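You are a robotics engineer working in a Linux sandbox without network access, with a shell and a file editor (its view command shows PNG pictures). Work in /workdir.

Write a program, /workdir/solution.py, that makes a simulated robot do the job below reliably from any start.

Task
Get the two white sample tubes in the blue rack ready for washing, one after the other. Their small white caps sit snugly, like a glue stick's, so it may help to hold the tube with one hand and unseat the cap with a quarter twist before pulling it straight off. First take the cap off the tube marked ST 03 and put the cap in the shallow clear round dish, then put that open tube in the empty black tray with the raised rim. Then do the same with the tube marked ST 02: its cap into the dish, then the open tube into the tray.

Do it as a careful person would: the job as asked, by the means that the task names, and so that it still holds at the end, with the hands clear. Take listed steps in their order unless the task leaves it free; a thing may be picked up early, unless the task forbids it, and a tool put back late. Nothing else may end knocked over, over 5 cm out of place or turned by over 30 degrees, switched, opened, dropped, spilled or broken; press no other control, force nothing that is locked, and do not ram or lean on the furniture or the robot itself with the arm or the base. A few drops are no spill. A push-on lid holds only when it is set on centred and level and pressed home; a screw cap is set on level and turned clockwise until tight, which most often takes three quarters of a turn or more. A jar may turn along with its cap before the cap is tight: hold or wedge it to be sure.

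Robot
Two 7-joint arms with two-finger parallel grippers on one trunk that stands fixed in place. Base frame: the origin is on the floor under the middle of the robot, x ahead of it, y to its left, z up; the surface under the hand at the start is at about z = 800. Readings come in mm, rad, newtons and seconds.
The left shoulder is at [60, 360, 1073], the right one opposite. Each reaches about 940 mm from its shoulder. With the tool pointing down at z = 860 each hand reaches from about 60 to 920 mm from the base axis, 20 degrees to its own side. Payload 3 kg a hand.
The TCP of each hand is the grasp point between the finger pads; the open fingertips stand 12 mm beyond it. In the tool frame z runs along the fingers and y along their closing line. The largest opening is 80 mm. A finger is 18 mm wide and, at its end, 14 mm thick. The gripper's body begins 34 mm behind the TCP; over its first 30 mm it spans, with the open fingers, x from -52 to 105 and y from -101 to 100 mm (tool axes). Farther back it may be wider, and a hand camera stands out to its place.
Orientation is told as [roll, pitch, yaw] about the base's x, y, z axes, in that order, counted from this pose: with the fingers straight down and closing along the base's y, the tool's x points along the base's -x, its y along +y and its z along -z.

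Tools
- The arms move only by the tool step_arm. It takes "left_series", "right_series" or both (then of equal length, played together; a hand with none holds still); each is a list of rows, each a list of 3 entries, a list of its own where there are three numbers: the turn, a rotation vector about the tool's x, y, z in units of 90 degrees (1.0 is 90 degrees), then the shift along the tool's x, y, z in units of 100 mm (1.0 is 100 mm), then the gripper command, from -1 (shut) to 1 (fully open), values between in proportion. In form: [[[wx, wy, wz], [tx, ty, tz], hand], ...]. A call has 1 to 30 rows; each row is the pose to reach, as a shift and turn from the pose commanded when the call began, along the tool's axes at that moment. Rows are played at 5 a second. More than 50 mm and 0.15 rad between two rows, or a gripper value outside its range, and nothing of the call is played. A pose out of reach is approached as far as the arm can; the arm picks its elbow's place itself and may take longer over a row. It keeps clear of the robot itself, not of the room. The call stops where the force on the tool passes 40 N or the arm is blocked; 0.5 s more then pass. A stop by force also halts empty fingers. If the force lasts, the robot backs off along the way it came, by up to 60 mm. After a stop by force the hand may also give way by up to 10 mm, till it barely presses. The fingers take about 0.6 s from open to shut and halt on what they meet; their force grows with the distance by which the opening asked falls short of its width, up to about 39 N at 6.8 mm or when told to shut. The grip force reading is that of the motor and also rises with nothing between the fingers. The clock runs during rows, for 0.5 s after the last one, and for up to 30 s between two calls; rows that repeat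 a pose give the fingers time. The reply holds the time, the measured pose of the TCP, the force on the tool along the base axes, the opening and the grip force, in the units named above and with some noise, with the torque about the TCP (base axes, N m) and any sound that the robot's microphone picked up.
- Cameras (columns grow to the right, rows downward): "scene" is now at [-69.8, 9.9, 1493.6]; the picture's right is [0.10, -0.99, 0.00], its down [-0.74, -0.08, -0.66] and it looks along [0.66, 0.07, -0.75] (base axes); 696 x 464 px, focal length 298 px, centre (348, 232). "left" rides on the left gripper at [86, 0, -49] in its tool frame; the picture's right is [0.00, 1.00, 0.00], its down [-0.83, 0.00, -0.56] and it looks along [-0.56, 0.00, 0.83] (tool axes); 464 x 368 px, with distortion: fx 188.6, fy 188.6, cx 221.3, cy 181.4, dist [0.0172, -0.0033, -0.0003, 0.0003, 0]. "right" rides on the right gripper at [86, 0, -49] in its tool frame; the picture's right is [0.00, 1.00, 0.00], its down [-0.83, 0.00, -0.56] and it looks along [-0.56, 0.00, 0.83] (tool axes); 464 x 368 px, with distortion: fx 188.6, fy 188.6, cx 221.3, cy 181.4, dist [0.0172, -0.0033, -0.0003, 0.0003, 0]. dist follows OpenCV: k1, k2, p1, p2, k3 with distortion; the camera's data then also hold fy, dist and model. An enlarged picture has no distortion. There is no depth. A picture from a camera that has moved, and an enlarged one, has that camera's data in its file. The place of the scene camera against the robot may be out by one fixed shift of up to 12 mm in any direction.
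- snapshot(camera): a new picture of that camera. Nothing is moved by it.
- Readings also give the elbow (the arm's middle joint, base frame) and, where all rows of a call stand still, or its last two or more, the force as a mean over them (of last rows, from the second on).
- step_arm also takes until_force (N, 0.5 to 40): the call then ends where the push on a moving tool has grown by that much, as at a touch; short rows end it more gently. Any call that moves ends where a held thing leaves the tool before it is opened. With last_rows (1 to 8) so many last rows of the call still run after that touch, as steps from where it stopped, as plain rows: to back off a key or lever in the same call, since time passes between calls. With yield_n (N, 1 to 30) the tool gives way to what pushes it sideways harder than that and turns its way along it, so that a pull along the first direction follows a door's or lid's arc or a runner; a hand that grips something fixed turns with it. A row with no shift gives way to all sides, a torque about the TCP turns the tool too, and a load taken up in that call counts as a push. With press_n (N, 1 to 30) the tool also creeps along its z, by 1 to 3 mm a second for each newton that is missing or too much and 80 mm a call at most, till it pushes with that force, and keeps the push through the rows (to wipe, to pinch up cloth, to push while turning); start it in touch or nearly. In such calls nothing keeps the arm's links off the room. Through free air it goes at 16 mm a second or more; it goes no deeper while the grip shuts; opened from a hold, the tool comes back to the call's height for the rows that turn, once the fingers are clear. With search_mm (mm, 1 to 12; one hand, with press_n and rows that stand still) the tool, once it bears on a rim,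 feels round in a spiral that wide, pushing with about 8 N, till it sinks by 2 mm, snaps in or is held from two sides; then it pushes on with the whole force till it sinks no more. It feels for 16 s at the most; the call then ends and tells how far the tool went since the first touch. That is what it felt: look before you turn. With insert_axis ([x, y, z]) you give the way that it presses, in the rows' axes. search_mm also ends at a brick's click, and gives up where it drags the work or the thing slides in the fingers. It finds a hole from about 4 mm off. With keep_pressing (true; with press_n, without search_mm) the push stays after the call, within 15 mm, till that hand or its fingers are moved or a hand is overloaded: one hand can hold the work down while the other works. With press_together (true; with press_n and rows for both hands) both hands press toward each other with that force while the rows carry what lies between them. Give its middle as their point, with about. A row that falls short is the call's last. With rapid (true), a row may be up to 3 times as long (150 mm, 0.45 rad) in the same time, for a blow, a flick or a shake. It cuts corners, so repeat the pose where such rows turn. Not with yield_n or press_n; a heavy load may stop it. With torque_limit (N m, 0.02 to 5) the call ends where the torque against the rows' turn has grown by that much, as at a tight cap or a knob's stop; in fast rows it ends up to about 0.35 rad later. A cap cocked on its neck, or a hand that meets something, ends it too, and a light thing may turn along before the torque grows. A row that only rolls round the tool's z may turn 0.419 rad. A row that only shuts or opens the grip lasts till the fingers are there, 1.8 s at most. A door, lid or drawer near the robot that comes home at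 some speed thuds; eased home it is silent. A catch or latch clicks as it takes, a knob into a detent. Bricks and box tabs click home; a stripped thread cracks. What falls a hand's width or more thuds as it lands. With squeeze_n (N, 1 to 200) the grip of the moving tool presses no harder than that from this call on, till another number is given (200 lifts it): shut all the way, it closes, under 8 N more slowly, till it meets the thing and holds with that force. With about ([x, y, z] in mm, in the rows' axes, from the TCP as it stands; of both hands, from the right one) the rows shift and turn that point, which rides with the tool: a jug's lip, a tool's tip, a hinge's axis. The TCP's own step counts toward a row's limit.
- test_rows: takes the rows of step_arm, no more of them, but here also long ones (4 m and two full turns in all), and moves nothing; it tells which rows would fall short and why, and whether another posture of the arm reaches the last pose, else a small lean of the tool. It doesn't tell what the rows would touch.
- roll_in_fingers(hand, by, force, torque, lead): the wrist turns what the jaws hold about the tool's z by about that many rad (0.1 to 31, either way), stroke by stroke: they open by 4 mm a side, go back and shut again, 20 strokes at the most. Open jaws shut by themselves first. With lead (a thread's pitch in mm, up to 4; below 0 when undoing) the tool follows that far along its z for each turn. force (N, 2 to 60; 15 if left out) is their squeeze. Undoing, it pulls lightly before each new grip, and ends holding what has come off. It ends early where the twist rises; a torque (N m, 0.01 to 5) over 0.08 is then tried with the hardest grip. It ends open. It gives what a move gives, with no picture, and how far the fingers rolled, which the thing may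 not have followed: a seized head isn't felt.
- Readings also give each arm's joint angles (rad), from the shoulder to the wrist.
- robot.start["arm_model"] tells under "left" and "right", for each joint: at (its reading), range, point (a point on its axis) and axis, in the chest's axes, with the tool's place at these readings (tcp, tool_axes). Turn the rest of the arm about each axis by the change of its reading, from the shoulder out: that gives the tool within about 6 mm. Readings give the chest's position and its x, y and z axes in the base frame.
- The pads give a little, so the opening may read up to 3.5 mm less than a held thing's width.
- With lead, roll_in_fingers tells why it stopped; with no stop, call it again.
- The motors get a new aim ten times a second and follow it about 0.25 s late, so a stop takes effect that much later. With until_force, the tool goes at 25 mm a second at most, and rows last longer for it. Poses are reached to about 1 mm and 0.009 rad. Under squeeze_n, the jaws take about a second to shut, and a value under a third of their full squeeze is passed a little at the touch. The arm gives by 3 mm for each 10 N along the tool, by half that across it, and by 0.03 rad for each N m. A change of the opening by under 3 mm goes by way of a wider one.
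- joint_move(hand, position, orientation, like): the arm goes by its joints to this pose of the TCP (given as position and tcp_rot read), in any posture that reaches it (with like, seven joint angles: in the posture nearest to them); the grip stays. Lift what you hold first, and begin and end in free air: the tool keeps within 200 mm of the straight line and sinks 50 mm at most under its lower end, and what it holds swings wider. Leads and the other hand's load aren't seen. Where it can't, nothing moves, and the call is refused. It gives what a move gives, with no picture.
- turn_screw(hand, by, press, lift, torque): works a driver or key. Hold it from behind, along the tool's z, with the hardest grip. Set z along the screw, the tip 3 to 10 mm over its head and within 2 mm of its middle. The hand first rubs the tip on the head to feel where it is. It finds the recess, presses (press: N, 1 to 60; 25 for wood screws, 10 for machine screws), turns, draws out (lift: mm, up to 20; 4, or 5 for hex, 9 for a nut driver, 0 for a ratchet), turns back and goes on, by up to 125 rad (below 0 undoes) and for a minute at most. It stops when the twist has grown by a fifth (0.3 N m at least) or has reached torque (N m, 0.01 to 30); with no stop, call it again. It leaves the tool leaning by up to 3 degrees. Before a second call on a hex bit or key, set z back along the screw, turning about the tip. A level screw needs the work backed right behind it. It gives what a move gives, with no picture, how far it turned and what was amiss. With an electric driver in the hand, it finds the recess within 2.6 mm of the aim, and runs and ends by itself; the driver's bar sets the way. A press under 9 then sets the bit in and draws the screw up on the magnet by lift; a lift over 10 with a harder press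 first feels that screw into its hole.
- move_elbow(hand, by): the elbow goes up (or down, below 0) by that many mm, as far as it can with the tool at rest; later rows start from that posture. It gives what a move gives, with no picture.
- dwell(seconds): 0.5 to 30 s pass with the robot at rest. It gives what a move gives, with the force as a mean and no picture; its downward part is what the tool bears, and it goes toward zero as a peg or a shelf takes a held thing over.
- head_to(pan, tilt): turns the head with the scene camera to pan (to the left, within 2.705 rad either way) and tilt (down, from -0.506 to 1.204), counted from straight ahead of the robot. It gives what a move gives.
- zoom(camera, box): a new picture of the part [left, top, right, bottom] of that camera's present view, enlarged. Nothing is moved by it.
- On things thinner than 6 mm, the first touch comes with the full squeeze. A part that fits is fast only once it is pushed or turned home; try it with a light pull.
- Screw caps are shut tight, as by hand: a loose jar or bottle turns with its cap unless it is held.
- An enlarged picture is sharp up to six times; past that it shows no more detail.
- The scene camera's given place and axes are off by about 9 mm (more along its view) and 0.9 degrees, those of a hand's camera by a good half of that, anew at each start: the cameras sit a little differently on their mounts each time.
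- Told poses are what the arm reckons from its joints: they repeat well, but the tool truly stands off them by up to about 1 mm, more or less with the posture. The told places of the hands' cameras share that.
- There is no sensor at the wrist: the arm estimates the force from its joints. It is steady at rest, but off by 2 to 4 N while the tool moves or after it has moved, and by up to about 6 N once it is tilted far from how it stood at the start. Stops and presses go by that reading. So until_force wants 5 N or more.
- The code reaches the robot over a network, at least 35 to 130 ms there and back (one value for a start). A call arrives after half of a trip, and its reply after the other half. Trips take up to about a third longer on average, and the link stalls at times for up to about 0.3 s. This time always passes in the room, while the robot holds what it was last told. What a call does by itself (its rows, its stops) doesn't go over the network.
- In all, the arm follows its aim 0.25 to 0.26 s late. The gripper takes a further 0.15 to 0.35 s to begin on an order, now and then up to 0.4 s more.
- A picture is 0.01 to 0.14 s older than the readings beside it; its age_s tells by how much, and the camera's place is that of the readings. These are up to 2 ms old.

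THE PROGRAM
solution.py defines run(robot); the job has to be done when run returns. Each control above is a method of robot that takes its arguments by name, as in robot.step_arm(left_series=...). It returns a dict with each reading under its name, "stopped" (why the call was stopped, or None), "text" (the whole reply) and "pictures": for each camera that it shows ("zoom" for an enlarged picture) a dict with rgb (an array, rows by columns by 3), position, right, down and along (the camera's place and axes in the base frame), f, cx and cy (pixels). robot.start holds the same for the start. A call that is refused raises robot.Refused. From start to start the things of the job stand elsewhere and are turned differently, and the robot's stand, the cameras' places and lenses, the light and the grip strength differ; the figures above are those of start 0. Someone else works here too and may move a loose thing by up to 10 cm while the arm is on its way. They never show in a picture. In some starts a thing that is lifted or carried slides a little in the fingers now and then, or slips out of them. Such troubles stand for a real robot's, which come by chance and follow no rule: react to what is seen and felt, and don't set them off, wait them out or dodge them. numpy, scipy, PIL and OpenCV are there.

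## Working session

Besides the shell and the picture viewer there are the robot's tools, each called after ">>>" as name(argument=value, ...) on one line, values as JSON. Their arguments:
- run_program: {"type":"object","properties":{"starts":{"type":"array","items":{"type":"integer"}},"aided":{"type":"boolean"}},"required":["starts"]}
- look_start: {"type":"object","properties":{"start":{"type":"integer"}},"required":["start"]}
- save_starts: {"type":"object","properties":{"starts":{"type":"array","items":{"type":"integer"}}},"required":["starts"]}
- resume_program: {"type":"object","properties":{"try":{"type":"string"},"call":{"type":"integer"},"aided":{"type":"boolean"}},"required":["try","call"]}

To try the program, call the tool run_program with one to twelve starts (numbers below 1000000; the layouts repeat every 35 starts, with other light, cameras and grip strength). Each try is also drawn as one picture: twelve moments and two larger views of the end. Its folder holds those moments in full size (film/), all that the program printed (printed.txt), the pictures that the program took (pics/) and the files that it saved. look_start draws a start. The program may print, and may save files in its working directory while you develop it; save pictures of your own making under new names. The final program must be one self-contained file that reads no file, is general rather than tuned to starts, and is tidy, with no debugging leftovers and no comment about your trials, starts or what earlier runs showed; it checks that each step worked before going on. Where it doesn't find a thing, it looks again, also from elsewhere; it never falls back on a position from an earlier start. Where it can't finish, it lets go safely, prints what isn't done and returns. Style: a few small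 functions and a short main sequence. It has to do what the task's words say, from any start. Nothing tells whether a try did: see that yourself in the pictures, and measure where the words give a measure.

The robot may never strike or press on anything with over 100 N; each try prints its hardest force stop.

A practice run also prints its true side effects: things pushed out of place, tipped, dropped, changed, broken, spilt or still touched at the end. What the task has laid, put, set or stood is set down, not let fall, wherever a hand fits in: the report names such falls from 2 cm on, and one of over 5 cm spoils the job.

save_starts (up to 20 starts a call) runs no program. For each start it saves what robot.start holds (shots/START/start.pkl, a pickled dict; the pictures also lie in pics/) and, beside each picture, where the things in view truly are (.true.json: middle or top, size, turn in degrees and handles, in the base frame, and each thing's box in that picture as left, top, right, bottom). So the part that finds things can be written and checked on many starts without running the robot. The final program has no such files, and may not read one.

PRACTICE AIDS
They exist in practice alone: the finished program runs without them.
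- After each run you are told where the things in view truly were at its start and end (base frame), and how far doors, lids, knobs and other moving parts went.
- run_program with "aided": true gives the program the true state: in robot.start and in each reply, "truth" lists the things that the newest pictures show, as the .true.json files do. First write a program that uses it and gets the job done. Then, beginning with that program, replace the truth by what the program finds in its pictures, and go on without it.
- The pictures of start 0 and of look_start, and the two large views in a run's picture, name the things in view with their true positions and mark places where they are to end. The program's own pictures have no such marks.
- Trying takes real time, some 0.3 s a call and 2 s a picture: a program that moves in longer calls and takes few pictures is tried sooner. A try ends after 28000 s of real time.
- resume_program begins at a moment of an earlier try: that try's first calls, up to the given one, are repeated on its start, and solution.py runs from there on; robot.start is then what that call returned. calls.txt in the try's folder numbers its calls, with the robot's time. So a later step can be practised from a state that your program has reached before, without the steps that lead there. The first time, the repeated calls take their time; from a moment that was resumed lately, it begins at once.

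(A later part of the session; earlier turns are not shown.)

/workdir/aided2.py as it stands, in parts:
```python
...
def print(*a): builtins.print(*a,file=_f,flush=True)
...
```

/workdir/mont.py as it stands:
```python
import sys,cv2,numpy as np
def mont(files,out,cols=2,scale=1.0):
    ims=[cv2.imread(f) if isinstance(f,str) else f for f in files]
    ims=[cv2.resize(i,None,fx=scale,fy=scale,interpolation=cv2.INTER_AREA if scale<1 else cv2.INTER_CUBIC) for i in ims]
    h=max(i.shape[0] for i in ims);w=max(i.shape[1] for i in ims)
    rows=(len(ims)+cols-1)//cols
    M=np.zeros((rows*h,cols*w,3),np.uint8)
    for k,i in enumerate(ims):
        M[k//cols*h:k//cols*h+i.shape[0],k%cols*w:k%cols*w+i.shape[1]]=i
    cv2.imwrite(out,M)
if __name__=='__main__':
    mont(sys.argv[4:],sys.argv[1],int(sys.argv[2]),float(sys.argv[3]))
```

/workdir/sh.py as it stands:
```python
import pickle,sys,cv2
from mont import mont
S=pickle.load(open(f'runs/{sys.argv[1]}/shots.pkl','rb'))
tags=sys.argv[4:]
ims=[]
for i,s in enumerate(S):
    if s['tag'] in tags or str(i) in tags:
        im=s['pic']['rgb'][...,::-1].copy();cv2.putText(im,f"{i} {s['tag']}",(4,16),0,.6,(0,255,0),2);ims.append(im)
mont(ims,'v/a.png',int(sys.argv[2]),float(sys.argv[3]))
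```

```bash
cd /workdir && cat > lg.py <<'E'
import sys,re
L=open(f'runs/{sys.argv[1]}/log.txt').read().split('\n');a,b=int(sys.argv[2]),int(sys.argv[3]);keep=sys.argv[4:];n=0;out=''
def tr(l): return ' '.join(sorted(w for w in l.split() if re.match(r'(%s)\['%'|'.join(keep),w))) if keep else ''
for l in L:
    if l.startswith('#'): n=int(l.split()[0][1:])
    if a<=n<=b:
        if l.startswith('       '): out+=' | '+tr(l)
        elif ' PIC ' in l: out+='\n'+' '.join(l.split()[:5])+' | '+tr(l)
        else: out+='\n'+re.sub(r'\S+/(\S+/\S+)',r'\1',l).replace(', ',',')[:190]
print(out)
E
python lg.py 022_start36 38 62 cap; python lg.py 022_start42 38 60 cap
```

```text
#38 PIC 15 left uncap/find_tube | cap[734,-164,995]/-105/0 cap[734,-98,995]/-80/0
   FIT fit_standing [729.54,-164.48,903.25] 0.28
   FIT fit_standing [729.54,-164.48,903.75] 0.32
   FIT digit_lead 0.23 3
   FIT is_capped 1.0
#40 24.3 left uncap/grip_tube  [726.2,-164.8,892.4] F [-1.4,1.0,1.0] w 50.0 0.0  | cap[734,-164,995]/-105/0 cap[734,-98,995]/-80/0
#41 25.9 left grip_tube/fingers  [725.9,-164.7,891.9] F [-1.0,0.9,1.4] w 19.0 24.0  | cap[734,-166,995]/-105/0 cap[734,-98,995]/-80/0
#42 27.2 right twist_off/fingers  [479.8,-399.9,1219.9] F [-0.6,0.0,-0.3] w 50.0 0.1  | cap[734,-166,995]/-105/0 cap[734,-98,995]/-80/0
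#43 30.4 right uncap/twist_off  [729.7,-215.8,1130.5] F [0.5,0.8,0.2] w 50.0 0.0  | cap[734,-166,995]/-105/0 cap[734,-98,995]/-80/0
#44 31.7 right uncap/twist_off  [729.3,-163.3,1050.2] F [1.8,-0.6,-0.7] w 50.0 0.1  | cap[734,-165,995]/-105/0 cap[734,-98,995]/-80/0
#45 34.2 right uncap/twist_off  [729.4,-163.8,988.3] F [0.2,-0.7,0.2] w 50.0 0.0  | cap[734,-166,995]/-105/0 cap[734,-98,995]/-80/0
#46 36.1 right twist_off/fingers  [730.0,-164.9,988.6] F [1.1,-2.9,1.4] w 23.5 24.0  | cap[733,-163,995]/-105/1 cap[734,-98,995]/-80/0
#47 39.8 right uncap/twist_off  [729.5,-165.5,989.3] F [3.2,-2.3,1.2] w 22.1 23.6  | cap[727,-161,996]/-26/5 cap[736,-100,995]/-79/0
#48 42.4 right uncap/twist_off  [728.7,-165.8,1001.6] F [1.9,-2.5,-11.6] w 22.1 24.9  | cap[726,-161,1008]/-26/6 cap[738,-101,995]/-79/0
#49 43.5 right uncap/twist_off  [728.7,-165.7,1002.6] F [2.6,-3.1,-13.6] w 22.1 24.3  | cap[726,-161,1009]/-26/6 cap[738,-101,995]/-79/0
#50 44.9 right uncap/twist_off  [728.9,-165.6,1004.4] F [2.3,-2.8,-15.8] w 22.1 23.8  | cap[726,-161,1011]/-26/6 cap[739,-101,995]/-79/0
#51 46.0 right uncap/twist_off  [728.4,-165.7,1005.9] F [2.9,-3.9,-17.5] w 22.1 23.9  | cap[725,-161,1012]/-26/6 cap[739,-102,995]/-79/0
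#52 47.2 right uncap/twist_off  [729.0,-165.9,1007.6] F [2.4,-3.1,-20.3] w 22.1 24.4  | cap[726,-161,1014]/-26/6 cap[739,-102,995]/-79/0
#53 48.3 right uncap/twist_off  [729.0,-166.0,1009.3] F [2.8,-2.6,-21.6] w 22.1 24.3  | cap[726,-161,1016]/-26/6 cap[739,-102,995]/-79/0
#54 49.5 right uncap/twist_off  [727.7,-166.3,1011.0] F [2.4,-3.4,-23.4] w 21.8 24.1  | cap[725,-162,1017]/-25/7 cap[740,-102,995]/-78/0
#55 50.7 right uncap/twist_off  [727.4,-165.9,1013.8] F [2.6,-3.8,-24.0] w 22.1 23.9  | cap[725,-162,1017]/-25/7 cap[741,-102,995]/-78/0
#56 51.8 right uncap/twist_off  [727.4,-166.6,1015.6] F [3.0,-3.5,-25.4] w 22.1 24.1  | cap[725,-162,1018]/-25/7 cap[741,-102,995]/-78/0
TROUBLE the cap does not come off
#57 55.0 right uncap/fingers  [727.9,-166.9,1006.1] F [1.0,0.8,0.7] w 50.0 0.1  | cap[725,-163,1002]/-26/5 cap[741,-102,995]/-78/0
#58 56.4 left uncap/fingers  [726.0,-165.0,891.6] F [-0.1,0.2,1.6] w 50.3 0.0  | cap[741,-102,995]/-78/0 cap[742,-168,995]/-25/0
#59 57.3 right park/rise  [727.1,-164.9,1095.4] F [1.0,1.0,-0.1] w 50.0 0.1  | cap[741,-102,995]/-78/0 cap[742,-168,995]/-25/0
TROUBLE the right hand does not reach its place
#60 61.3 right overview/park  [478.4,-399.4,1218.3] F [0.8,0.1,-0.1] w 50.0 0.1  | cap[741,-102,995]/-78/0 cap[742,-168,995]/-25/0
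#61 62.9 left park_left/leave_rack  [607.9,-164.7,911.5] F [0.2,2.0,-0.4] w 50.3 0.2  | cap[741,-102,995]/-78/0 cap[742,-168,995]/-25/0
#62 64.6 left park_left/leave_rack  [561.4,7.9,1010.0] F [-0.2,0.3,0.5] w 50.3 0.0  | cap[741,-102,995]/-78/0 cap[742,-168,995]/-25/0

#38 PIC 15 left uncap/find_tube | cap[684,-164,995]/-105/0 cap[684,-98,995]/-80/0
   FIT fit_standing [679.48,-164.75,903.75] 0.27
   FIT fit_standing [679.48,-164.75,904.0] 0.27
   FIT digit_lead 0.26 3
   FIT is_capped 1.0
#40 23.3 left uncap/grip_tube  [676.9,-165.5,892.5] F [-1.8,-1.9,-3.4] w 50.0 0.1  | cap[684,-164,995]/-105/0 cap[684,-98,995]/-80/0
#41 24.6 left grip_tube/fingers  [677.0,-165.5,892.9] F [-1.4,-1.7,-3.3] w 19.2 25.3  | cap[684,-166,995]/-105/0 cap[684,-98,995]/-80/0
#42 26.0 right twist_off/fingers  [479.9,-400.0,1219.9] F [1.4,1.3,0.1] w 50.0 0.1  | cap[684,-166,995]/-105/0 cap[684,-98,995]/-80/0
#43 28.9 right uncap/twist_off  [679.9,-215.6,1130.3] F [0.9,0.3,0.7] w 50.0 0.1  | cap[684,-166,995]/-105/0 cap[684,-98,995]/-80/0
#44 30.0 right uncap/twist_off  [679.2,-165.8,1050.1] F [1.1,0.5,1.6] w 50.0 0.0  | cap[684,-166,995]/-105/0 cap[684,-98,995]/-80/0
#45 31.9 right uncap/twist_off  [678.5,-163.4,987.7] F [2.3,1.4,1.2] w 50.0 0.1  | cap[684,-166,995]/-105/0 cap[684,-98,995]/-80/0
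#46 33.3 right twist_off/fingers  [679.1,-165.0,988.1] F [2.2,-0.9,1.6] w 23.4 25.2  | cap[683,-163,995]/-105/1 cap[684,-98,995]/-80/0
#47 37.1 right uncap/twist_off  [679.8,-165.6,989.0] F [2.5,-3.0,3.0] w 22.0 25.0  | cap[676,-159,996]/-27/5 cap[687,-100,995]/-79/0
#48 39.6 right uncap/twist_off  [677.5,-166.1,997.4] F [1.3,-1.7,-17.2] w 22.0 24.8  | cap[674,-160,1004]/-27/8 cap[690,-102,995]/-78/0
#49 40.8 right uncap/twist_off  [677.4,-166.5,999.2] F [1.3,-2.5,-18.0] w 22.0 25.3  | cap[674,-161,1005]/-27/8 cap[691,-102,995]/-78/0
#50 41.9 right uncap/twist_off  [677.4,-166.7,1000.7] F [1.8,-2.4,-20.4] w 22.0 24.9  | cap[674,-161,1007]/-27/8 cap[691,-102,995]/-78/0
#51 43.1 right uncap/twist_off  [676.7,-166.6,1003.1] F [2.7,-1.7,-20.8] w 22.0 24.7  | cap[674,-161,1007]/-26/8 cap[691,-102,995]/-78/0
#52 44.2 right uncap/twist_off  [677.0,-166.9,1005.6] F [2.0,-4.6,-22.9] w 22.0 24.7  | cap[674,-161,1008]/-25/8 cap[692,-103,995]/-78/0
#53 45.4 right uncap/twist_off  [676.8,-166.3,1006.9] F [2.9,-5.0,-24.0] w 22.0 24.9  | cap[674,-161,1009]/-25/9 cap[692,-103,995]/-78/0
#54 46.5 right uncap/twist_off  [676.3,-166.6,1010.9] F [1.0,-2.4,-21.8] w 22.0 24.9  | cap[674,-161,1013]/-25/9 cap[693,-103,995]/-78/0
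#55 47.7 right uncap/twist_off  [676.3,-166.5,1012.8] F [1.4,-3.6,-24.9] w 21.7 24.8  | cap[673,-161,1015]/-25/9 cap[693,-103,995]/-78/0
#56 48.8 right uncap/twist_off  [676.6,-166.9,1015.5] F [1.4,-3.4,-23.7] w 21.7 24.5  | cap[674,-161,1017]/-25/9 cap[693,-102,995]/-78/0
TROUBLE the cap does not come off
#57 52.0 right uncap/fingers  [675.7,-168.2,1006.0] F [0.1,0.7,0.9] w 49.7 0.1  | cap[673,-164,1002]/-25/7 cap[693,-102,995]/-78/0
#58 53.4 left uncap/fingers  [676.7,-165.6,892.3] F [-1.8,-2.7,-3.4] w 50.0 0.1  | cap[692,-168,995]/-25/1 cap[693,-102,995]/-78/0
#59 55.1 right park/rise  [676.1,-164.0,1095.6] F [2.8,1.1,0.3] w 49.7 0.0  | cap[693,-102,995]/-78/0 cap[695,-167,995]/-25/0
TROUBLE the right hand does not reach its place
#60 59.1 right overview/park  [479.1,-400.1,1218.0] F [-0.1,1.1,-0.1] w 49.7 0.2  | cap[693,-102,995]/-78/0 cap[695,-167,995]/-25/0
```

```bash
cd /workdir && python lg.py 022_start42 214 232 tube; python lg.py 021_start36 40 52 cap
```

```text
#214 253.9 left take_tube/find_tube  [624.5,-107.8,919.7] F [-2.0,-2.3,-4.0] w 50.4 0.2  | tube[448,110,817]/0/94 tube[695,-105,903]/-42/0
#215 PIC 49 left put_tube/take_tube/find_tube | tube[448,110,817]/0/94 tube[695,-105,903]/-42/0
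   FIT fit_standing [693.69,-106.91,903.5] 0.26
   FIT fit_standing [693.69,-106.91,903.25] 0.2
   FIT digit_lead 0.22 2
#217 255.8 left take_tube/grip_tube  [690.1,-106.5,913.9] F [-1.9,-2.1,-4.3] w 50.4 0.0  | tube[448,110,817]/0/94 tube[695,-105,903]/-42/0
#218 257.2 left grip_tube/fingers  [690.4,-106.2,913.1] F [-1.5,-2.1,-4.7] w 17.8 24.9  | tube[448,110,817]/0/94 tube[695,-106,904]/-42/0
#219 259.1 left put_tube/take_tube  [690.1,-106.5,993.2] F [-1.4,-3.3,-6.0] w 16.1 24.7  | tube[448,110,817]/0/94 tube[692,-106,926]/-25/1
#220 PIC 50 left put_tube/take_tube | tube[448,110,817]/0/94 tube[692,-106,926]/-25/1
   FIT fit_held [12.38,0.0,1.5] 0.04
#221 260.7 left take_tube/leave_rack  [567.4,-106.6,1013.0] F [-1.9,-2.5,-5.5] w 15.7 24.5  | tube[448,110,817]/0/94 tube[570,-106,946]/-25/2
#222 262.3 left take_tube/leave_rack  [521.9,-8.5,1010.0] F [-0.5,-0.7,-3.1] w 15.7 24.9  | tube[448,110,817]/0/94 tube[492,-8,950]/-27/27
#223 265.4 left swing_over/jump joint_move [480.0,141.3,1040.0] F [0.4,1.0,-0.6] w 15.7 25.1  | tube[448,110,817]/0/94 tube[481,74,1037]/5/88
#224 266.9 left put_tube/over_tray  [479.4,141.3,919.6] F [-0.4,0.0,-0.3] w 15.7 24.9  | tube[448,110,817]/0/94 tube[480,74,917]/5/88
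#225 PIC 51 left put_tube/over_tray/look_past_tube | tube[448,110,817]/0/94 tube[480,74,917]/5/88
   FIT fit_tray [486.88,113.75,-1.57] 0.31
   FIT fit_held [6.0,0.0,1.5] 0.17
#226 268.1 left put_tube  [520.0,107.5,887.1] F [-0.2,1.7,1.0] w 15.7 24.8  | tube[448,110,817]/0/94 tube[519,40,888]/-3/91
#227 270.3 left put_tube/lower  [519.9,107.8,847.1] F [0.3,-0.8,0.7] w 15.7 24.8  | tube[448,110,817]/0/94 tube[520,41,848]/-2/91
#228 273.3 left put_tube/lower  [520.2,107.8,817.8] F [0.5,1.4,0.8] w 15.7 25.0 STOP stopped in row 11 (left hand): the force on the tool changed by as much as was asked; the commanded pose  | tube[448,110,817]/0/94 tube[520,42,831]/-27/102
#229 274.5 left put_tube/fingers  [520.1,107.7,817.8] F [0.2,0.8,0.8] w 31.8 0.0  | tube[448,110,817]/0/94 tube[522,43,831]/-37/102
#230 276.2 left put_tube/rise  [519.3,107.9,1040.0] F [1.6,0.1,-0.7] w 31.8 0.0  | tube[448,110,817]/0/94 tube[522,43,831]/-37/102
#231 PIC 52 left put_tube | tube[448,110,817]/0/94 tube[522,43,831]/-37/102
   FIT fit_tray [486.88,115.0,-1.58] 0.32
   FIT fit_lying [522.87,92.78,-1.57] 0.16
#232 278.3 left park_left/jump joint_move [469.6,400.2,1179.7] F [1.2,-0.1,1.5] w 31.8 0.1  | tube[448,110,817]/0/94 tube[522,43,831]/-37/102
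END


#40 PIC 16 left uncap/find_tube | cap[734,-164,995]/-105/0 cap[734,-98,995]/-80/0
   FIT fit_standing [729.47,-164.24,903.25] 0.28
   FIT fit_standing [729.47,-164.24,903.5] 0.31
   FIT digit_lead 0.25 3
   FIT is_capped 1.0
#42 26.6 left uncap/grip_tube  [726.4,-164.8,892.0] F [-1.4,2.0,1.2] w 50.0 0.1  | cap[734,-164,995]/-105/0 cap[734,-98,995]/-80/0
#43 28.2 left grip_tube/fingers  [726.2,-164.8,891.7] F [-0.7,2.1,1.6] w 19.0 23.6  | cap[734,-166,995]/-105/0 cap[734,-98,995]/-80/0
#44 29.6 right twist_off/fingers  [479.9,-399.6,1220.0] F [0.0,0.6,-0.3] w 50.0 0.0  | cap[734,-166,995]/-105/0 cap[734,-98,995]/-80/0
#45 32.7 right uncap/twist_off  [729.6,-215.7,1130.5] F [1.3,0.6,0.0] w 50.0 0.1  | cap[734,-166,995]/-105/0 cap[734,-98,995]/-80/0
#46 34.6 right uncap/twist_off  [729.1,-163.6,1050.2] F [0.7,0.3,0.4] w 50.0 0.1  | cap[734,-166,995]/-105/0 cap[734,-98,995]/-80/0
#47 36.4 right uncap/twist_off  [729.8,-164.0,987.5] F [0.8,0.2,1.2] w 50.0 0.0  | cap[734,-166,995]/-105/0 cap[734,-98,995]/-80/0
#48 37.9 right twist_off/fingers  [730.0,-164.9,987.9] F [1.8,-1.8,2.0] w 23.5 24.1  | cap[733,-163,995]/-105/1 cap[734,-98,995]/-80/0
#49 41.7 right uncap/twist_off  [729.9,-165.2,988.8] F [2.5,-1.6,2.8] w 22.1 23.7  | cap[727,-161,996]/-25/5 cap[736,-100,995]/-79/0
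#50 44.2 right uncap/twist_off  [728.8,-165.0,997.4] F [2.9,-3.2,-16.4] w 22.1 24.5  | cap[726,-161,1004]/-25/6 cap[739,-101,995]/-79/0
#51 45.4 right uncap/twist_off  [728.6,-165.4,998.9] F [3.8,-2.8,-17.7] w 22.1 24.2  | cap[726,-161,1006]/-25/6 cap[739,-101,995]/-79/0
#52 46.6 right uncap/twist_off  [728.2,-165.3,1000.2] F [3.8,-3.4,-20.1] w 22.1 23.7  | cap[725,-161,1007]/-25/6 cap[739,-102,995]/-79/0
```

```bash
cd /workdir && python sh.py 022_start42 3 1.2 49 50 51 52 15 14
```

```text
(no output)
```

View /workdir/v/a.png

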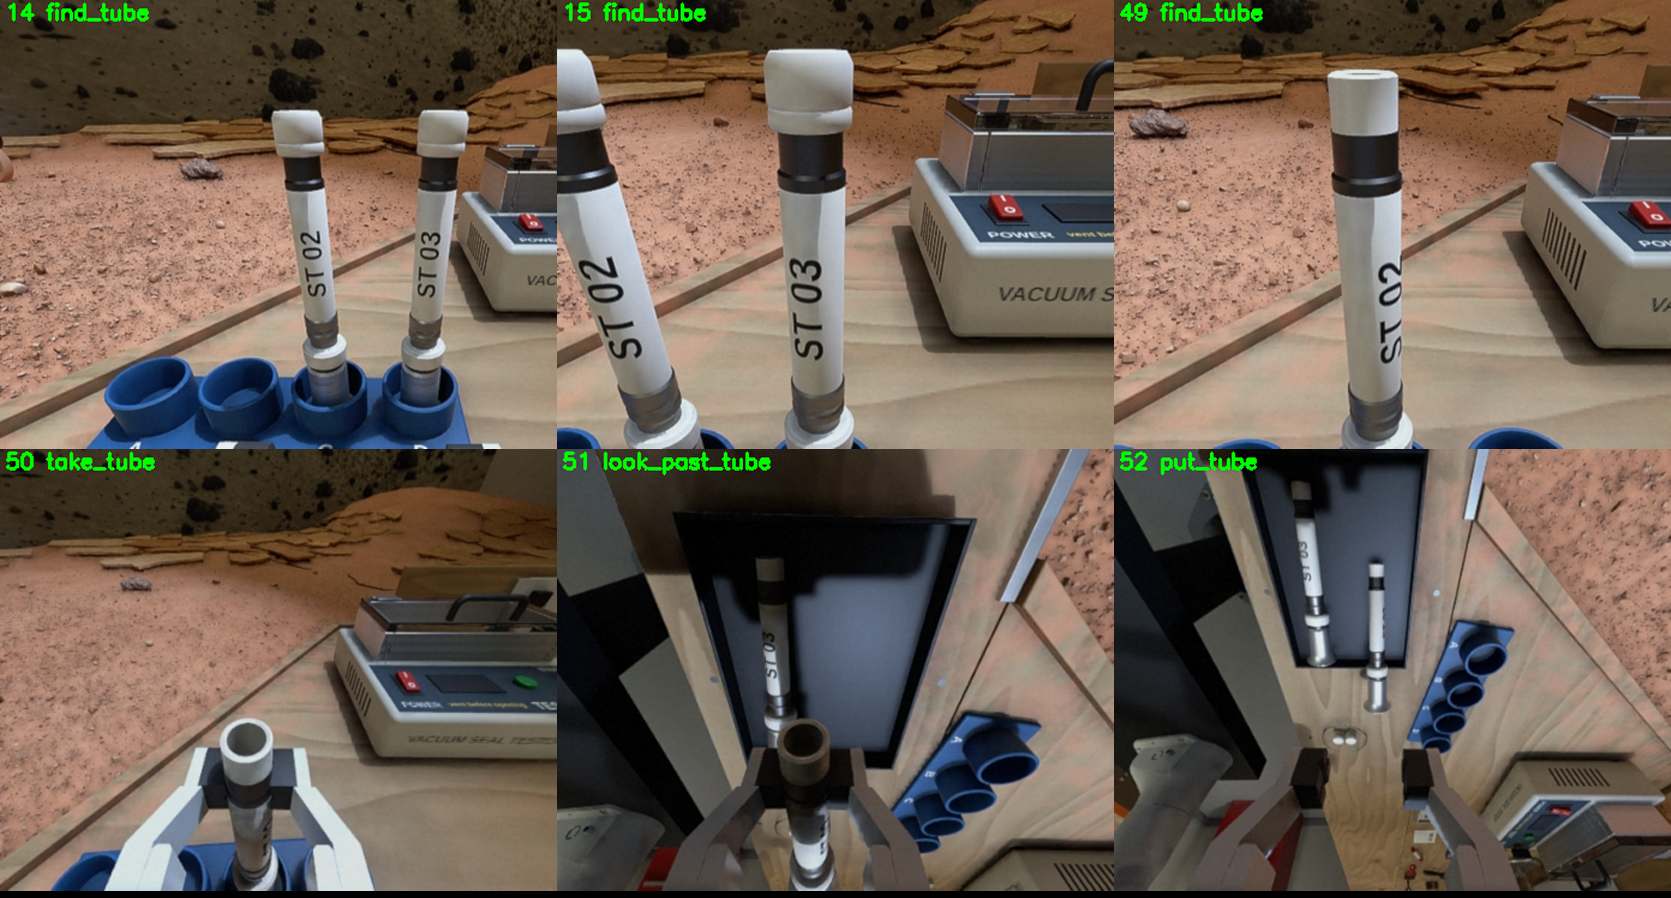

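```bash
cd /workdir && cat > pl.py <<'E'
import sys,glob,re,numpy as np
for d in sorted(glob.glob(f'runs/{sys.argv[1]}*')):
    L=open(d+'/log.txt').read().split('\n');o=None
    for i,l in enumerate(L):
        m=re.match(r'#(\d+) \S+ right \S*twist_off\S* +(\[.*?\]) F (\[.*?\]) w (\S+) (\S+)(.*)',l)
        if m:
            p,F=eval(m[2]),eval(m[3]);w=float(m[4])
            c=[(eval(a),int(b),t) for a,b,t in re.findall(r'cap(\[.*?\])/(-?\d+)/(\d+)',L[i+1])];c=min(c,key=lambda c:np.linalg.norm(np.subtract(c[0],p))) if c else None
            if w<30 and o is None: o=f"{d[5:]} #{m[1]} g{float(m[5]):.0f} off{np.round(np.subtract(c[0],p)[:2]).astype(int).tolist() if c else '?'} :";k=0;z0=p[2]
            elif o is not None:
                k+=1
                if k==1: o+=f" tilt{c[2] if c else '?'}"
                else: o+=f" {p[2]-z0:.0f}/{F[2]:.0f}"+('P' if 'heard' in m[6] else '')
        elif o is not None and not l.startswith('    '): print(o, 'FAIL' if 'TROUBLE' in l else '');o=None
E
python pl.py '02[12]'; python pl.py 019; grep -h "fit_held" runs/02[12]*/log.txt | awk '{printf "%s%s ", $3,$6}'; echo; grep -h "fit_lying" runs/02[12]*/log.txt | awk '{printf "%s ", $6}'; sed -n 1,80p aided2.py | grep -n -i "pull\|twist" 
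```

```text
021_start36 #48 g24 off[3, 2] : tilt5 10/-16 11/-18 12/-20 14/-23 16/-25 17/-26 20/-26 50/4P 73/-1 
021_start40 #46 g31 off[2, 1] : tilt3 12/-19 13/-22 15/-25 16/-26 18/-29 20/-31 38/0P 82/-1 
021_start40 #135 g31 off[1, 1] : tilt2 12/-24 14/-26 16/-29 19/-31 33/-0P 80/-2 
022_start36 #46 g24 off[3, 2] : tilt5 13/-12 14/-14 16/-16 17/-18 19/-20 21/-22 22/-23 25/-24 27/-25 FAIL
022_start36 #83 g24 off[4, 2] : tilt4 11/-18 12/-19 14/-22 15/-25 17/-27 21/-24 23/-27 25/-30 30/-27 FAIL
022_start37 #46 g44 off[1, 0] : tilt3 12/-21 14/-24 15/-27 17/-28 18/-30 36/-1P 81/-1 
022_start37 #134 g44 off[0, 0] : tilt2 12/-23 14/-26 16/-29 18/-31 32/-0P 81/-1 
022_start38 #46 g27 off[4, 2] : tilt5 10/-20 11/-23 12/-24 14/-25 16/-27 19/-27 21/-30 40/-0P 82/-2 
022_start38 #134 g27 off[2, 1] : tilt2 12/-22 13/-25 15/-29 28/0P 83/-1 
022_start39 #46 g38 off[3, 2] : tilt3 10/-17 11/-20 13/-23 14/-25 16/-28 35/0P 82/-0 
022_start39 #132 g38 off[2, 1] : tilt1 12/-25 14/-29 28/-0P 79/-0 
022_start41 #46 g34 off[5, 3] : tilt4 9/-16 10/-19 12/-20 14/-24 16/-28 17/-29 37/0P 83/-1 
022_start41 #133 g34 off[1, 1] : tilt2 12/-25 14/-28 16/-30 28/2P 83/1 
022_start42 #46 g25 off[4, 2] : tilt5 9/-17 11/-18 13/-20 15/-21 18/-23 19/-24 23/-22 25/-25 27/-24 FAIL
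022_start42 #83 g25 off[2, 1] : tilt3 11/-17 14/-21 16/-23 34/-0P 76/-0 
022_start42 #168 g25 off[1, 1] : tilt2 13/-21 16/-22 18/-24 22/-22 24/-26 32/0P 86/0 
022_start43 #46 g21 off[4, 2] : tilt4 9/-19 10/-21 12/-23 14/-25 17/-25 21/-23 22/-26 24/-28 44/-2P 80/-4 
022_start43 #135 g21 off[3, 2] : tilt3 10/-21 13/-25 17/-22 19/-26 20/-28 24/-28 25/-31 41/-1P 80/-1 
022_start44 #46 g42 off[4, 2] : tilt3 9/-16 11/-19 13/-21 14/-23 15/-28 34/1P 82/0 
022_start44 #132 g43 off[0, 0] : tilt2 12/-24 14/-27 24/0P 83/1 
019_start35 #46 g38 off[2, 1] : tilt3 10/-16 11/-18 13/-21 14/-23 16/-25 17/-27 37/-1P 82/-1 
019_start35 #135 g38 off[2, 1] : tilt2 10/-21 12/-23 13/-25 15/-27 17/-30 34/-1P 81/-1 
019_start40 #46 g31 off[1, 1] : tilt2 13/-23 14/-25 16/-26 17/-29 32/-1P 82/-0 
[-7.75,0.54 [-8.25,0.5 [-8.5,0.55 [-9.62,0.52 [-15.38,0.52 [-9.25,0.49 [-8.88,0.59 [-10.62,0.45 [-10.62,0.59 [-5.5,0.52 [-6.88,0.56 [-7.12,0.51 [-6.88,0.53 [-7.38,0.53 [-7.38,0.58 [-9.0,0.54 [-8.38,0.6 [-8.0,0.51 [-8.0,0.55 [-10.12,0.47 [-9.75,0.55 [-6.5,0.51 [-5.62,0.59 [12.38,0.04 [6.0,0.17 [-7.38,0.54 [-7.38,0.58 [-8.25,0.54 [-6.88,0.58 [-5.88,0.43 [-5.12,0.5 [-7.62,0.45 [-7.0,0.57 
0.38 0.37 0.44 0.41 0.4 0.39 0.42 0.42 0.39 0.39 0.41 0.16 0.43 0.43 0.43 0.41 
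```

```bash
cd /workdir && ls runs | sed 's/_start.*//' | uniq -c | tr '\n' ' '; for r in runs/00[1-8]*; do echo "== $r"; ls $r | tr '\n' ' '; grep -c . $r/log.txt 2>/dev/null; done; cat runs/005*/solution.py | sed -n 1,200p | grep -n -i -B3 -A25 "twist" | head -80
```

```text
      1 003       1 004       1 005       1 006       1 007       1 008       3 009       1 010       1 011       1 012       1 013       1 014       1 015      10 016       1 017       1 018       2 019       6 020       2 021       8 022 == runs/003_start0
calls.txt film film.png pics printed.txt solution.py == runs/004_start0
calls.txt film film.png pics printed.txt solution.py == runs/005_start0
calls.txt film film.png pics printed.txt solution.py == runs/006_start0
calls.txt film film.png pics printed.txt solution.py == runs/007_start0
calls.txt film film.png log.txt pics printed.txt solution.py 30
== runs/008_start0
calls.txt film film.png log.txt printed.txt solution.py 20
41-    L=Arm(robot,'left');R=Arm(robot,'right');L.grip=R.grip=-1
42-    show(R.play([[[0,0,0],[0,0,-.02*j],-1] for j in range(1,5)],'pull'))
43-    for i in range(6):
44:        show(R.play([[[0,0,-j/24],[0,0,-.005*j],-1] for j in range(1,5)],'twist'))
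45-    for i in range(6):
46-        show(R.play([[[0,0,0],[0,0,-.01*j],-1] for j in range(1,3)],'pull'))
47-        if abs(R.state['right_force'][2])>26: break
48-    robot.snapshot(camera='right');robot.snapshot(camera='left')
```

```bash
cd /workdir && for r in 003 004 005 006; do echo == $r; cut -c1-170 runs/${r}_start0/printed.txt | tail -22; done; for r in 007 008; do echo == $r; cut -c1-150 runs/${r}_start0/log.txt| tail -20; done
```

```text
== 003
t: 2.1
left_position: [508.9, 121.4, 1183.4]
left_tcp_rot: [0.0, 0.0, -0.002]
left_force: [0.5, 0.1, 1.4]
left_mean force: [0.5, 0.08, 1.52]
left_wrist_torque: [-0.05, 0.41, 0.06]
left_grip_width: 80.1
left_finger_force: 0.1
left_joint angles: [0.389, -0.171, 0.091, 1.974, 0.016, 1.337, 0.475]
left_elbow: [82.0, 343.1, 1398.0]
right_position: [630.6, -279.1, 1182.1]
right_tcp_rot: [0.0, 0.0, 0.0]
right_force: [-0.6, 0.3, 0.0]
right_mean force: [-0.55, 0.27, 0.11]
right_wrist_torque: [0.0, -0.04, -0.04]
right_grip_width: 80.1
right_finger_force: 0.0
right_joint angles: [0.098, 0.042, 0.045, 1.73, -0.002, 1.37, 0.143]
right_elbow: [155.0, -347.1, 1384.9]
chest position: [-0.0, 0.0, 1073.0]
chest axes: [[1.0, 0.0, 0.0], [0.0, 1.0, 0.0], [0.0, 0.0, 1.0]]
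head pan, tilt: [0.105, 0.846]
== 004
     petri dish [529.0, -448.0, 807.0] 149.0 0 [800.0, 814.0]
     sample tube [684.0, -98.0, 903.0] -80.0 0 [808.0, 998.0]
     tube cap [685.0, -165.0, 1002.0] -15.0 0 [994.0, 1011.0]
     tube cap [684.0, -98.0, 995.0] -80.0 0 [986.0, 1003.0]
right pull t 29.0 [684.8, -164.8, 1008.4] [-0.004, 0.005, 2.37] F [0.1, -0.8, 16.0] [0.0, 0.1, -16.2] T [0.01, -0.22, -0.2] w 22.4 39.0 q [-0.031, 0.4, 0.384, 1.723, -0.1
     sample tube [685.0, -165.0, 913.0] -104.0 0 [818.0, 1008.0]
     petri dish [529.0, -448.0, 807.0] 149.0 0 [800.0, 814.0]
     sample tube [684.0, -98.0, 903.0] -80.0 0 [808.0, 998.0]
     tube cap [685.0, -165.0, 1004.0] -15.0 0 [996.0, 1013.0]
     tube cap [684.0, -98.0, 995.0] -80.0 0 [986.0, 1003.0]
right pull t 30.2 [684.5, -164.8, 1010.2] [-0.004, 0.005, 2.37] F [0.1, -1.3, 18.7] [0.9, 0.1, -19.7] T [0.03, -0.06, -0.24] w 22.4 38.7 q [-0.031, 0.396, 0.384, 1.721, -
     sample tube [686.0, -165.0, 914.0] -104.0 1 [819.0, 1010.0]
     petri dish [529.0, -448.0, 807.0] 149.0 0 [800.0, 814.0]
     sample tube [684.0, -98.0, 903.0] -80.0 0 [808.0, 998.0]
     tube cap [685.0, -165.0, 1006.0] -15.0 1 [997.0, 1015.0]
     tube cap [684.0, -98.0, 995.0] -80.0 0 [986.0, 1003.0]
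right move t 31.6 [687.0, -162.9, 1059.6] [-0.018, 0.014, 2.37] F [1.9, -1.2, 2.4] [0.7, -0.7, -0.6] T [0.01, 0.15, 0.03] w 0.0 26.3 q [-0.035, 0.353, 0.394, 1.658, -0.15
     sample tube [684.0, -163.0, 903.0] -104.0 0 [808.0, 999.0]
     petri dish [529.0, -448.0, 807.0] 149.0 0 [800.0, 814.0]
     sample tube [685.0, -98.0, 903.0] -80.0 0 [808.0, 998.0]
     tube cap [684.0, -163.0, 995.0] -16.0 0 [986.0, 1003.0]
     tube cap [685.0, -98.0, 995.0] -80.0 0 [986.0, 1003.0]
== 005
     petri dish [529.0, -448.0, 807.0] 149.0 0 [800.0, 814.0]
     sample tube [685.0, -98.0, 903.0] -80.0 0 [808.0, 998.0]
     tube cap [685.0, -165.0, 1009.0] -16.0 1 [1001.0, 1018.0]
     tube cap [685.0, -98.0, 995.0] -80.0 0 [986.0, 1003.0]
right pull t 32.0 [686.3, -163.8, 1036.4] [-0.012, 0.014, 2.37] F [0.8, -1.3, 1.6] [0.4, -1.3, 1.6] T [0.14, 0.09, -0.13] w 1.7 0.0 q [-0.024, 0.37, 0.379, 1.691, -0.159,
     sample tube [684.0, -164.0, 907.0] -104.0 0 [812.0, 1002.0]
     petri dish [529.0, -448.0, 807.0] 149.0 0 [800.0, 814.0]
     sample tube [685.0, -98.0, 903.0] -80.0 0 [808.0, 998.0]
     tube cap [684.0, -164.0, 998.0] -15.0 0 [990.0, 1007.0]
     tube cap [685.0, -98.0, 995.0] -80.0 0 [986.0, 1003.0]
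right pull t 32.8 [686.4, -163.8, 1036.4] [-0.005, 0.009, 2.368] F [1.4, -0.7, 2.4] [0.3, -0.4, -0.8] T [-0.04, 0.06, -0.04] w 0.0 26.8 q [-0.023, 0.374, 0.379, 1.684, -0
     sample tube [684.0, -164.0, 903.0] -104.0 0 [808.0, 999.0]
     petri dish [529.0, -448.0, 807.0] 149.0 0 [800.0, 814.0]
     sample tube [685.0, -98.0, 903.0] -80.0 0 [808.0, 998.0]
     tube cap [684.0, -164.0, 995.0] -16.0 0 [986.0, 1003.0]
     tube cap [685.0, -98.0, 995.0] -80.0 0 [986.0, 1003.0]
right pull t 33.9 [685.6, -163.7, 1038.1] [-0.005, 0.009, 2.368] F [0.8, -0.7, 1.8] [0.0, 0.5, 1.2] T [-0.14, 0.1, -0.04] w 0.0 26.2 q [-0.024, 0.372, 0.379, 1.682, -0.15
     sample tube [684.0, -164.0, 903.0] -104.0 0 [808.0, 998.0]
     petri dish [529.0, -448.0, 807.0] 149.0 0 [800.0, 814.0]
     sample tube [685.0, -98.0, 903.0] -80.0 0 [808.0, 998.0]
     tube cap [684.0, -164.0, 995.0] -16.0 0 [986.0, 1003.0]
     tube cap [685.0, -98.0, 995.0] -80.0 0 [986.0, 1003.0]
== 006
     sample tube [684.0, -98.0, 903.0] -80.0 0 [808.0, 998.0]
     tube cap [684.0, -165.0, 1005.0] -137.0 0 [996.0, 1013.0]
     tube cap [684.0, -98.0, 995.0] -80.0 0 [986.0, 1003.0]
right twist back t 42.9 [684.0, -164.3, 1012.2] [-0.002, -0.007, -0.457] F [0.1, -1.1, 16.1] [0.6, -0.4, -15.1] T [0.08, 0.03, 0.06] w 21.3 38.3 q [0.288, 0.37, 0.021, 1.
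     sample tube [685.0, -165.0, 913.0] -114.0 0 [818.0, 1008.0]
     petri dish [529.0, -448.0, 807.0] 149.0 0 [800.0, 814.0]
     sample tube [684.0, -98.0, 903.0] -80.0 0 [808.0, 998.0]
     tube cap [684.0, -164.0, 1005.0] -161.0 0 [996.0, 1013.0]
     tube cap [684.0, -98.0, 995.0] -80.0 0 [986.0, 1003.0]
right pull t 44.0 [683.8, -164.7, 1013.5] [-0.002, -0.007, -0.456] F [0.5, -1.3, 18.6] [1.0, 0.1, -18.0] T [0.05, -0.08, -0.04] w 21.3 38.9 q [0.286, 0.367, 0.021, 1.721,
     sample tube [685.0, -165.0, 915.0] -114.0 0 [820.0, 1010.0]
     petri dish [529.0, -448.0, 807.0] 149.0 0 [800.0, 814.0]
     sample tube [684.0, -98.0, 903.0] -80.0 0 [808.0, 998.0]
     tube cap [684.0, -165.0, 1006.0] -161.0 0 [998.0, 1015.0]
     tube cap [684.0, -98.0, 995.0] -80.0 0 [986.0, 1003.0]
right pull t 45.2 [684.2, -165.0, 1015.6] [-0.002, -0.008, -0.456] F [0.3, -1.2, 21.6] [1.2, 0.2, -22.0] T [-0.04, -0.07, 0.01] w 21.3 39.0 q [0.286, 0.365, 0.021, 1.719,
     sample tube [685.0, -165.0, 917.0] -114.0 1 [822.0, 1012.0]
     petri dish [529.0, -448.0, 807.0] 149.0 0 [800.0, 814.0]
     sample tube [684.0, -98.0, 903.0] -80.0 0 [808.0, 998.0]
     tube cap [684.0, -165.0, 1008.0] -161.0 0 [1000.0, 1017.0]
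     tube cap [684.0, -98.0, 995.0] -80.0 0 [986.0, 1003.0]
..........................................................................................................................................................................
== 007
right pull t 32.1 [684.4, -164.5, 998.2] [-0.002, -0.002, 0.623] F [0.0, 0.5, 10.9] [1.2, -1.3, -11.7] T [-0.09, -0.05, -0.07] w 22.7 38.9 q [0.182, 0
    L [685.8, -165.0, 909.8] 17.6 ('tube', [685.0, -164.0, 909.0], -111.0, 0) (' cap', [685.0, -164.0, 1000.0], 153.0, 0)
right pull t 33.3 [684.5, -164.6, 999.6] [-0.002, -0.002, 0.623] F [-0.3, 0.4, 13.1] [0.7, -1.6, -14.2] T [-0.06, -0.07, -0.1] w 22.7 38.9 q [0.182, 0
    L [686.2, -165.1, 911.2] 17.6 ('tube', [685.0, -165.0, 910.0], -111.0, 0) (' cap', [685.0, -164.0, 1002.0], 153.0, 0)
right pull t 34.4 [684.4, -164.8, 1002.1] [-0.004, -0.002, 0.623] F [-1.6, 0.9, 16.7] [2.2, -1.5, -17.4] T [-0.09, -0.05, -0.11] w 22.7 38.4 q [0.182,
    L [686.5, -165.2, 913.6] 17.6 ('tube', [685.0, -165.0, 913.0], -111.0, 0) (' cap', [685.0, -165.0, 1004.0], 154.0, 0)
right pull t 35.6 [684.1, -165.0, 1003.5] [-0.004, -0.002, 0.623] F [-1.1, 1.6, 19.5] [2.1, -2.5, -19.2] T [-0.07, -0.03, -0.07] w 22.7 39.4 q [0.182,
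    L [686.3, -165.6, 915.0] 17.6 ('tube', [685.0, -165.0, 914.0], -111.0, 0) (' cap', [685.0, -165.0, 1006.0], 153.0, 0)
right pull t 36.7 [684.7, -164.8, 1005.4] [-0.004, 0.0, 0.623] F [-1.5, 1.3, 22.1] [2.6, -3.7, -22.4] T [-0.01, -0.1, 0.03] w 22.7 38.6 q [0.182, 0.38
    L [686.9, -165.6, 917.0] 17.6 ('tube', [686.0, -165.0, 916.0], -111.0, 1) (' cap', [685.0, -165.0, 1008.0], 154.0, 0)
right pull t 37.9 [684.3, -164.9, 1006.9] [-0.004, 0.0, 0.623] F [-3.1, 1.6, 24.4] [3.2, -3.2, -25.2] T [-0.01, -0.17, 0.0] w 22.7 38.9 q [0.182, 0.37
    L [686.8, -165.9, 918.2] 17.6 ('tube', [686.0, -165.0, 918.0], -111.0, 1) (' cap', [685.0, -165.0, 1009.0], 154.0, 0)
right pull t 39.0 [683.7, -165.3, 1008.5] [-0.004, 0.0, 0.623] F [-3.8, 1.8, 27.5] [3.6, -3.4, -27.7] T [0.04, -0.25, 0.01] w 22.7 39.5 q [0.18, 0.375
    L [686.6, -166.0, 920.0] 17.6 ('tube', [685.0, -166.0, 919.0], -111.0, 1) (' cap', [684.0, -165.0, 1011.0], 154.0, 0)
right pull t 40.9 [684.1, -164.3, 1021.5] [0.002, -0.002, 0.621] F [0.6, -2.0, 1.7] [-0.2, -0.4, 0.8] T [-0.05, 0.07, -0.08] w 22.7 39.1 q [0.18, 0.36
    L [685.0, -164.4, 903.8] 17.6 ('tube', [684.0, -164.0, 903.0], -111.0, 0) (' cap', [684.0, -164.0, 1024.0], 154.0, 0)
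right pull t 42.8 [684.0, -164.3, 1025.4] [0.002, -0.002, 0.621] F [0.6, -1.6, 0.8] [0.5, -0.2, 0.8] T [0.0, 0.13, -0.13] w 22.7 38.6 q [0.178, 0.361,
    L [685.1, -164.5, 903.8] 17.6 ('tube', [684.0, -164.0, 904.0], -111.0, 0) (' cap', [684.0, -164.0, 1027.0], 154.0, 0)
right pull t 43.9 [684.0, -164.6, 1028.2] [0.002, -0.002, 0.621] F [1.0, -1.6, 0.6] [0.6, 0.6, 0.5] T [-0.02, 0.01, -0.17] w 22.7 39.3 q [0.178, 0.36,
    L [685.1, -164.5, 903.8] 17.6 ('tube', [684.0, -164.0, 904.0], -111.0, 0) (' cap', [684.0, -164.0, 1030.0], 154.0, 0)
== 008
right pull t 27.1 [684.1, -164.7, 1003.1] [-0.004, 0.002, 2.4] F [-2.5, 0.8, 16.6] [2.1, -2.3, -17.5] T [-0.06, -0.38, -0.03] w 22.7 38.5 q [-0.038, 0
    L [685.8, -165.3, 914.6] 17.9 ('tube', [685.0, -165.0, 914.0], -105.0, 1) (' cap', [684.0, -164.0, 1005.0], -105.0, 0)
right pull t 28.2 [683.6, -164.9, 1004.0] [-0.004, 0.002, 2.4] F [-2.5, 0.8, 18.7] [2.6, -2.0, -19.2] T [0.06, -0.29, -0.07] w 22.7 38.2 q [-0.038, 0.
    L [685.5, -165.6, 915.4] 17.9 ('tube', [685.0, -165.0, 915.0], -105.0, 1) (' cap', [684.0, -165.0, 1006.0], -105.0, 0)
right pull t 29.3 [684.2, -164.6, 1004.9] [-0.002, 0.0, 2.398] F [-1.7, 1.0, 20.8] [1.7, -1.8, -20.6] T [0.06, -0.36, -0.1] w 22.7 39.3 q [-0.038, 0.4
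    L [685.9, -165.6, 916.7] 17.9 ('tube', [685.0, -165.0, 916.0], -105.0, 1) (' cap', [684.0, -164.0, 1007.0], -105.0, 1)
right pull t 30.5 [683.9, -164.9, 1006.1] [-0.002, 0.0, 2.398] F [-2.0, 1.1, 22.7] [2.2, -0.9, -23.0] T [0.01, -0.24, -0.14] w 22.7 39.1 q [-0.04, 0.4
    L [685.8, -165.8, 917.8] 17.9 ('tube', [685.0, -165.0, 917.0], -105.0, 1) (' cap', [684.0, -165.0, 1008.0], -105.0, 1)
right pull t 31.6 [683.6, -164.8, 1006.4] [-0.002, -0.002, 2.398] F [-2.1, 1.2, 23.6] [2.8, -1.6, -24.1] T [0.04, -0.14, -0.12] w 22.7 38.7 q [-0.04, 
    L [685.7, -165.8, 918.1] 17.9 ('tube', [685.0, -165.0, 917.0], -105.0, 1) (' cap', [683.0, -165.0, 1009.0], -105.0, 1)
right pull t 32.8 [683.7, -164.9, 1007.4] [-0.002, -0.002, 2.398] F [-2.3, 1.4, 25.1] [3.4, -0.7, -24.9] T [0.0, -0.18, -0.16] w 22.7 39.4 q [-0.04, 0
    L [685.9, -166.0, 918.8] 17.9 ('tube', [685.0, -165.0, 918.0], -105.0, 1) (' cap', [684.0, -165.0, 1009.0], -105.0, 1)
right pull t 34.1 [683.5, -164.6, 1007.9] [0.0, -0.002, 2.398] F [-2.3, 1.6, 25.5] [3.2, -0.6, -25.9] T [-0.04, -0.15, -0.12] w 22.7 38.9 q [-0.04, 0.
    L [685.8, -165.9, 919.3] 17.9 ('tube', [685.0, -165.0, 919.0], -105.0, 1) (' cap', [683.0, -164.0, 1010.0], -105.0, 1)
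right pull t 35.2 [683.5, -165.0, 1008.8] [0.0, -0.004, 2.398] F [-2.7, 1.0, 27.0] [3.8, -0.6, -26.6] T [0.01, -0.12, -0.1] w 22.7 39.0 q [-0.04, 0.4,
    L [686.2, -166.1, 920.3] 17.9 ('tube', [685.0, -166.0, 919.0], -105.0, 1) (' cap', [683.0, -165.0, 1011.0], -105.0, 1)
right pull t 36.4 [683.3, -165.0, 1009.3] [0.0, -0.004, 2.398] F [-2.6, 1.1, 27.8] [4.0, -1.2, -27.6] T [0.08, -0.08, -0.11] w 22.7 38.7 q [-0.04, 0.4
    L [686.2, -166.2, 920.7] 17.9 ('tube', [685.0, -166.0, 920.0], -105.0, 2) (' cap', [683.0, -165.0, 1011.0], -105.0, 1)
right pull t 38.2 [683.6, -164.7, 1023.1] [-0.003, -0.002, 2.4] F [-0.1, -1.3, 0.6] [0.5, -0.6, -0.3] T [0.18, 0.02, 0.05] w 22.7 39.3 q [-0.042, 0.38
    L [684.4, -164.2, 903.8] 17.9 ('tube', [684.0, -164.0, 904.0], -105.0, 0) (' cap', [683.0, -164.0, 1025.0], -105.0, 2)
```

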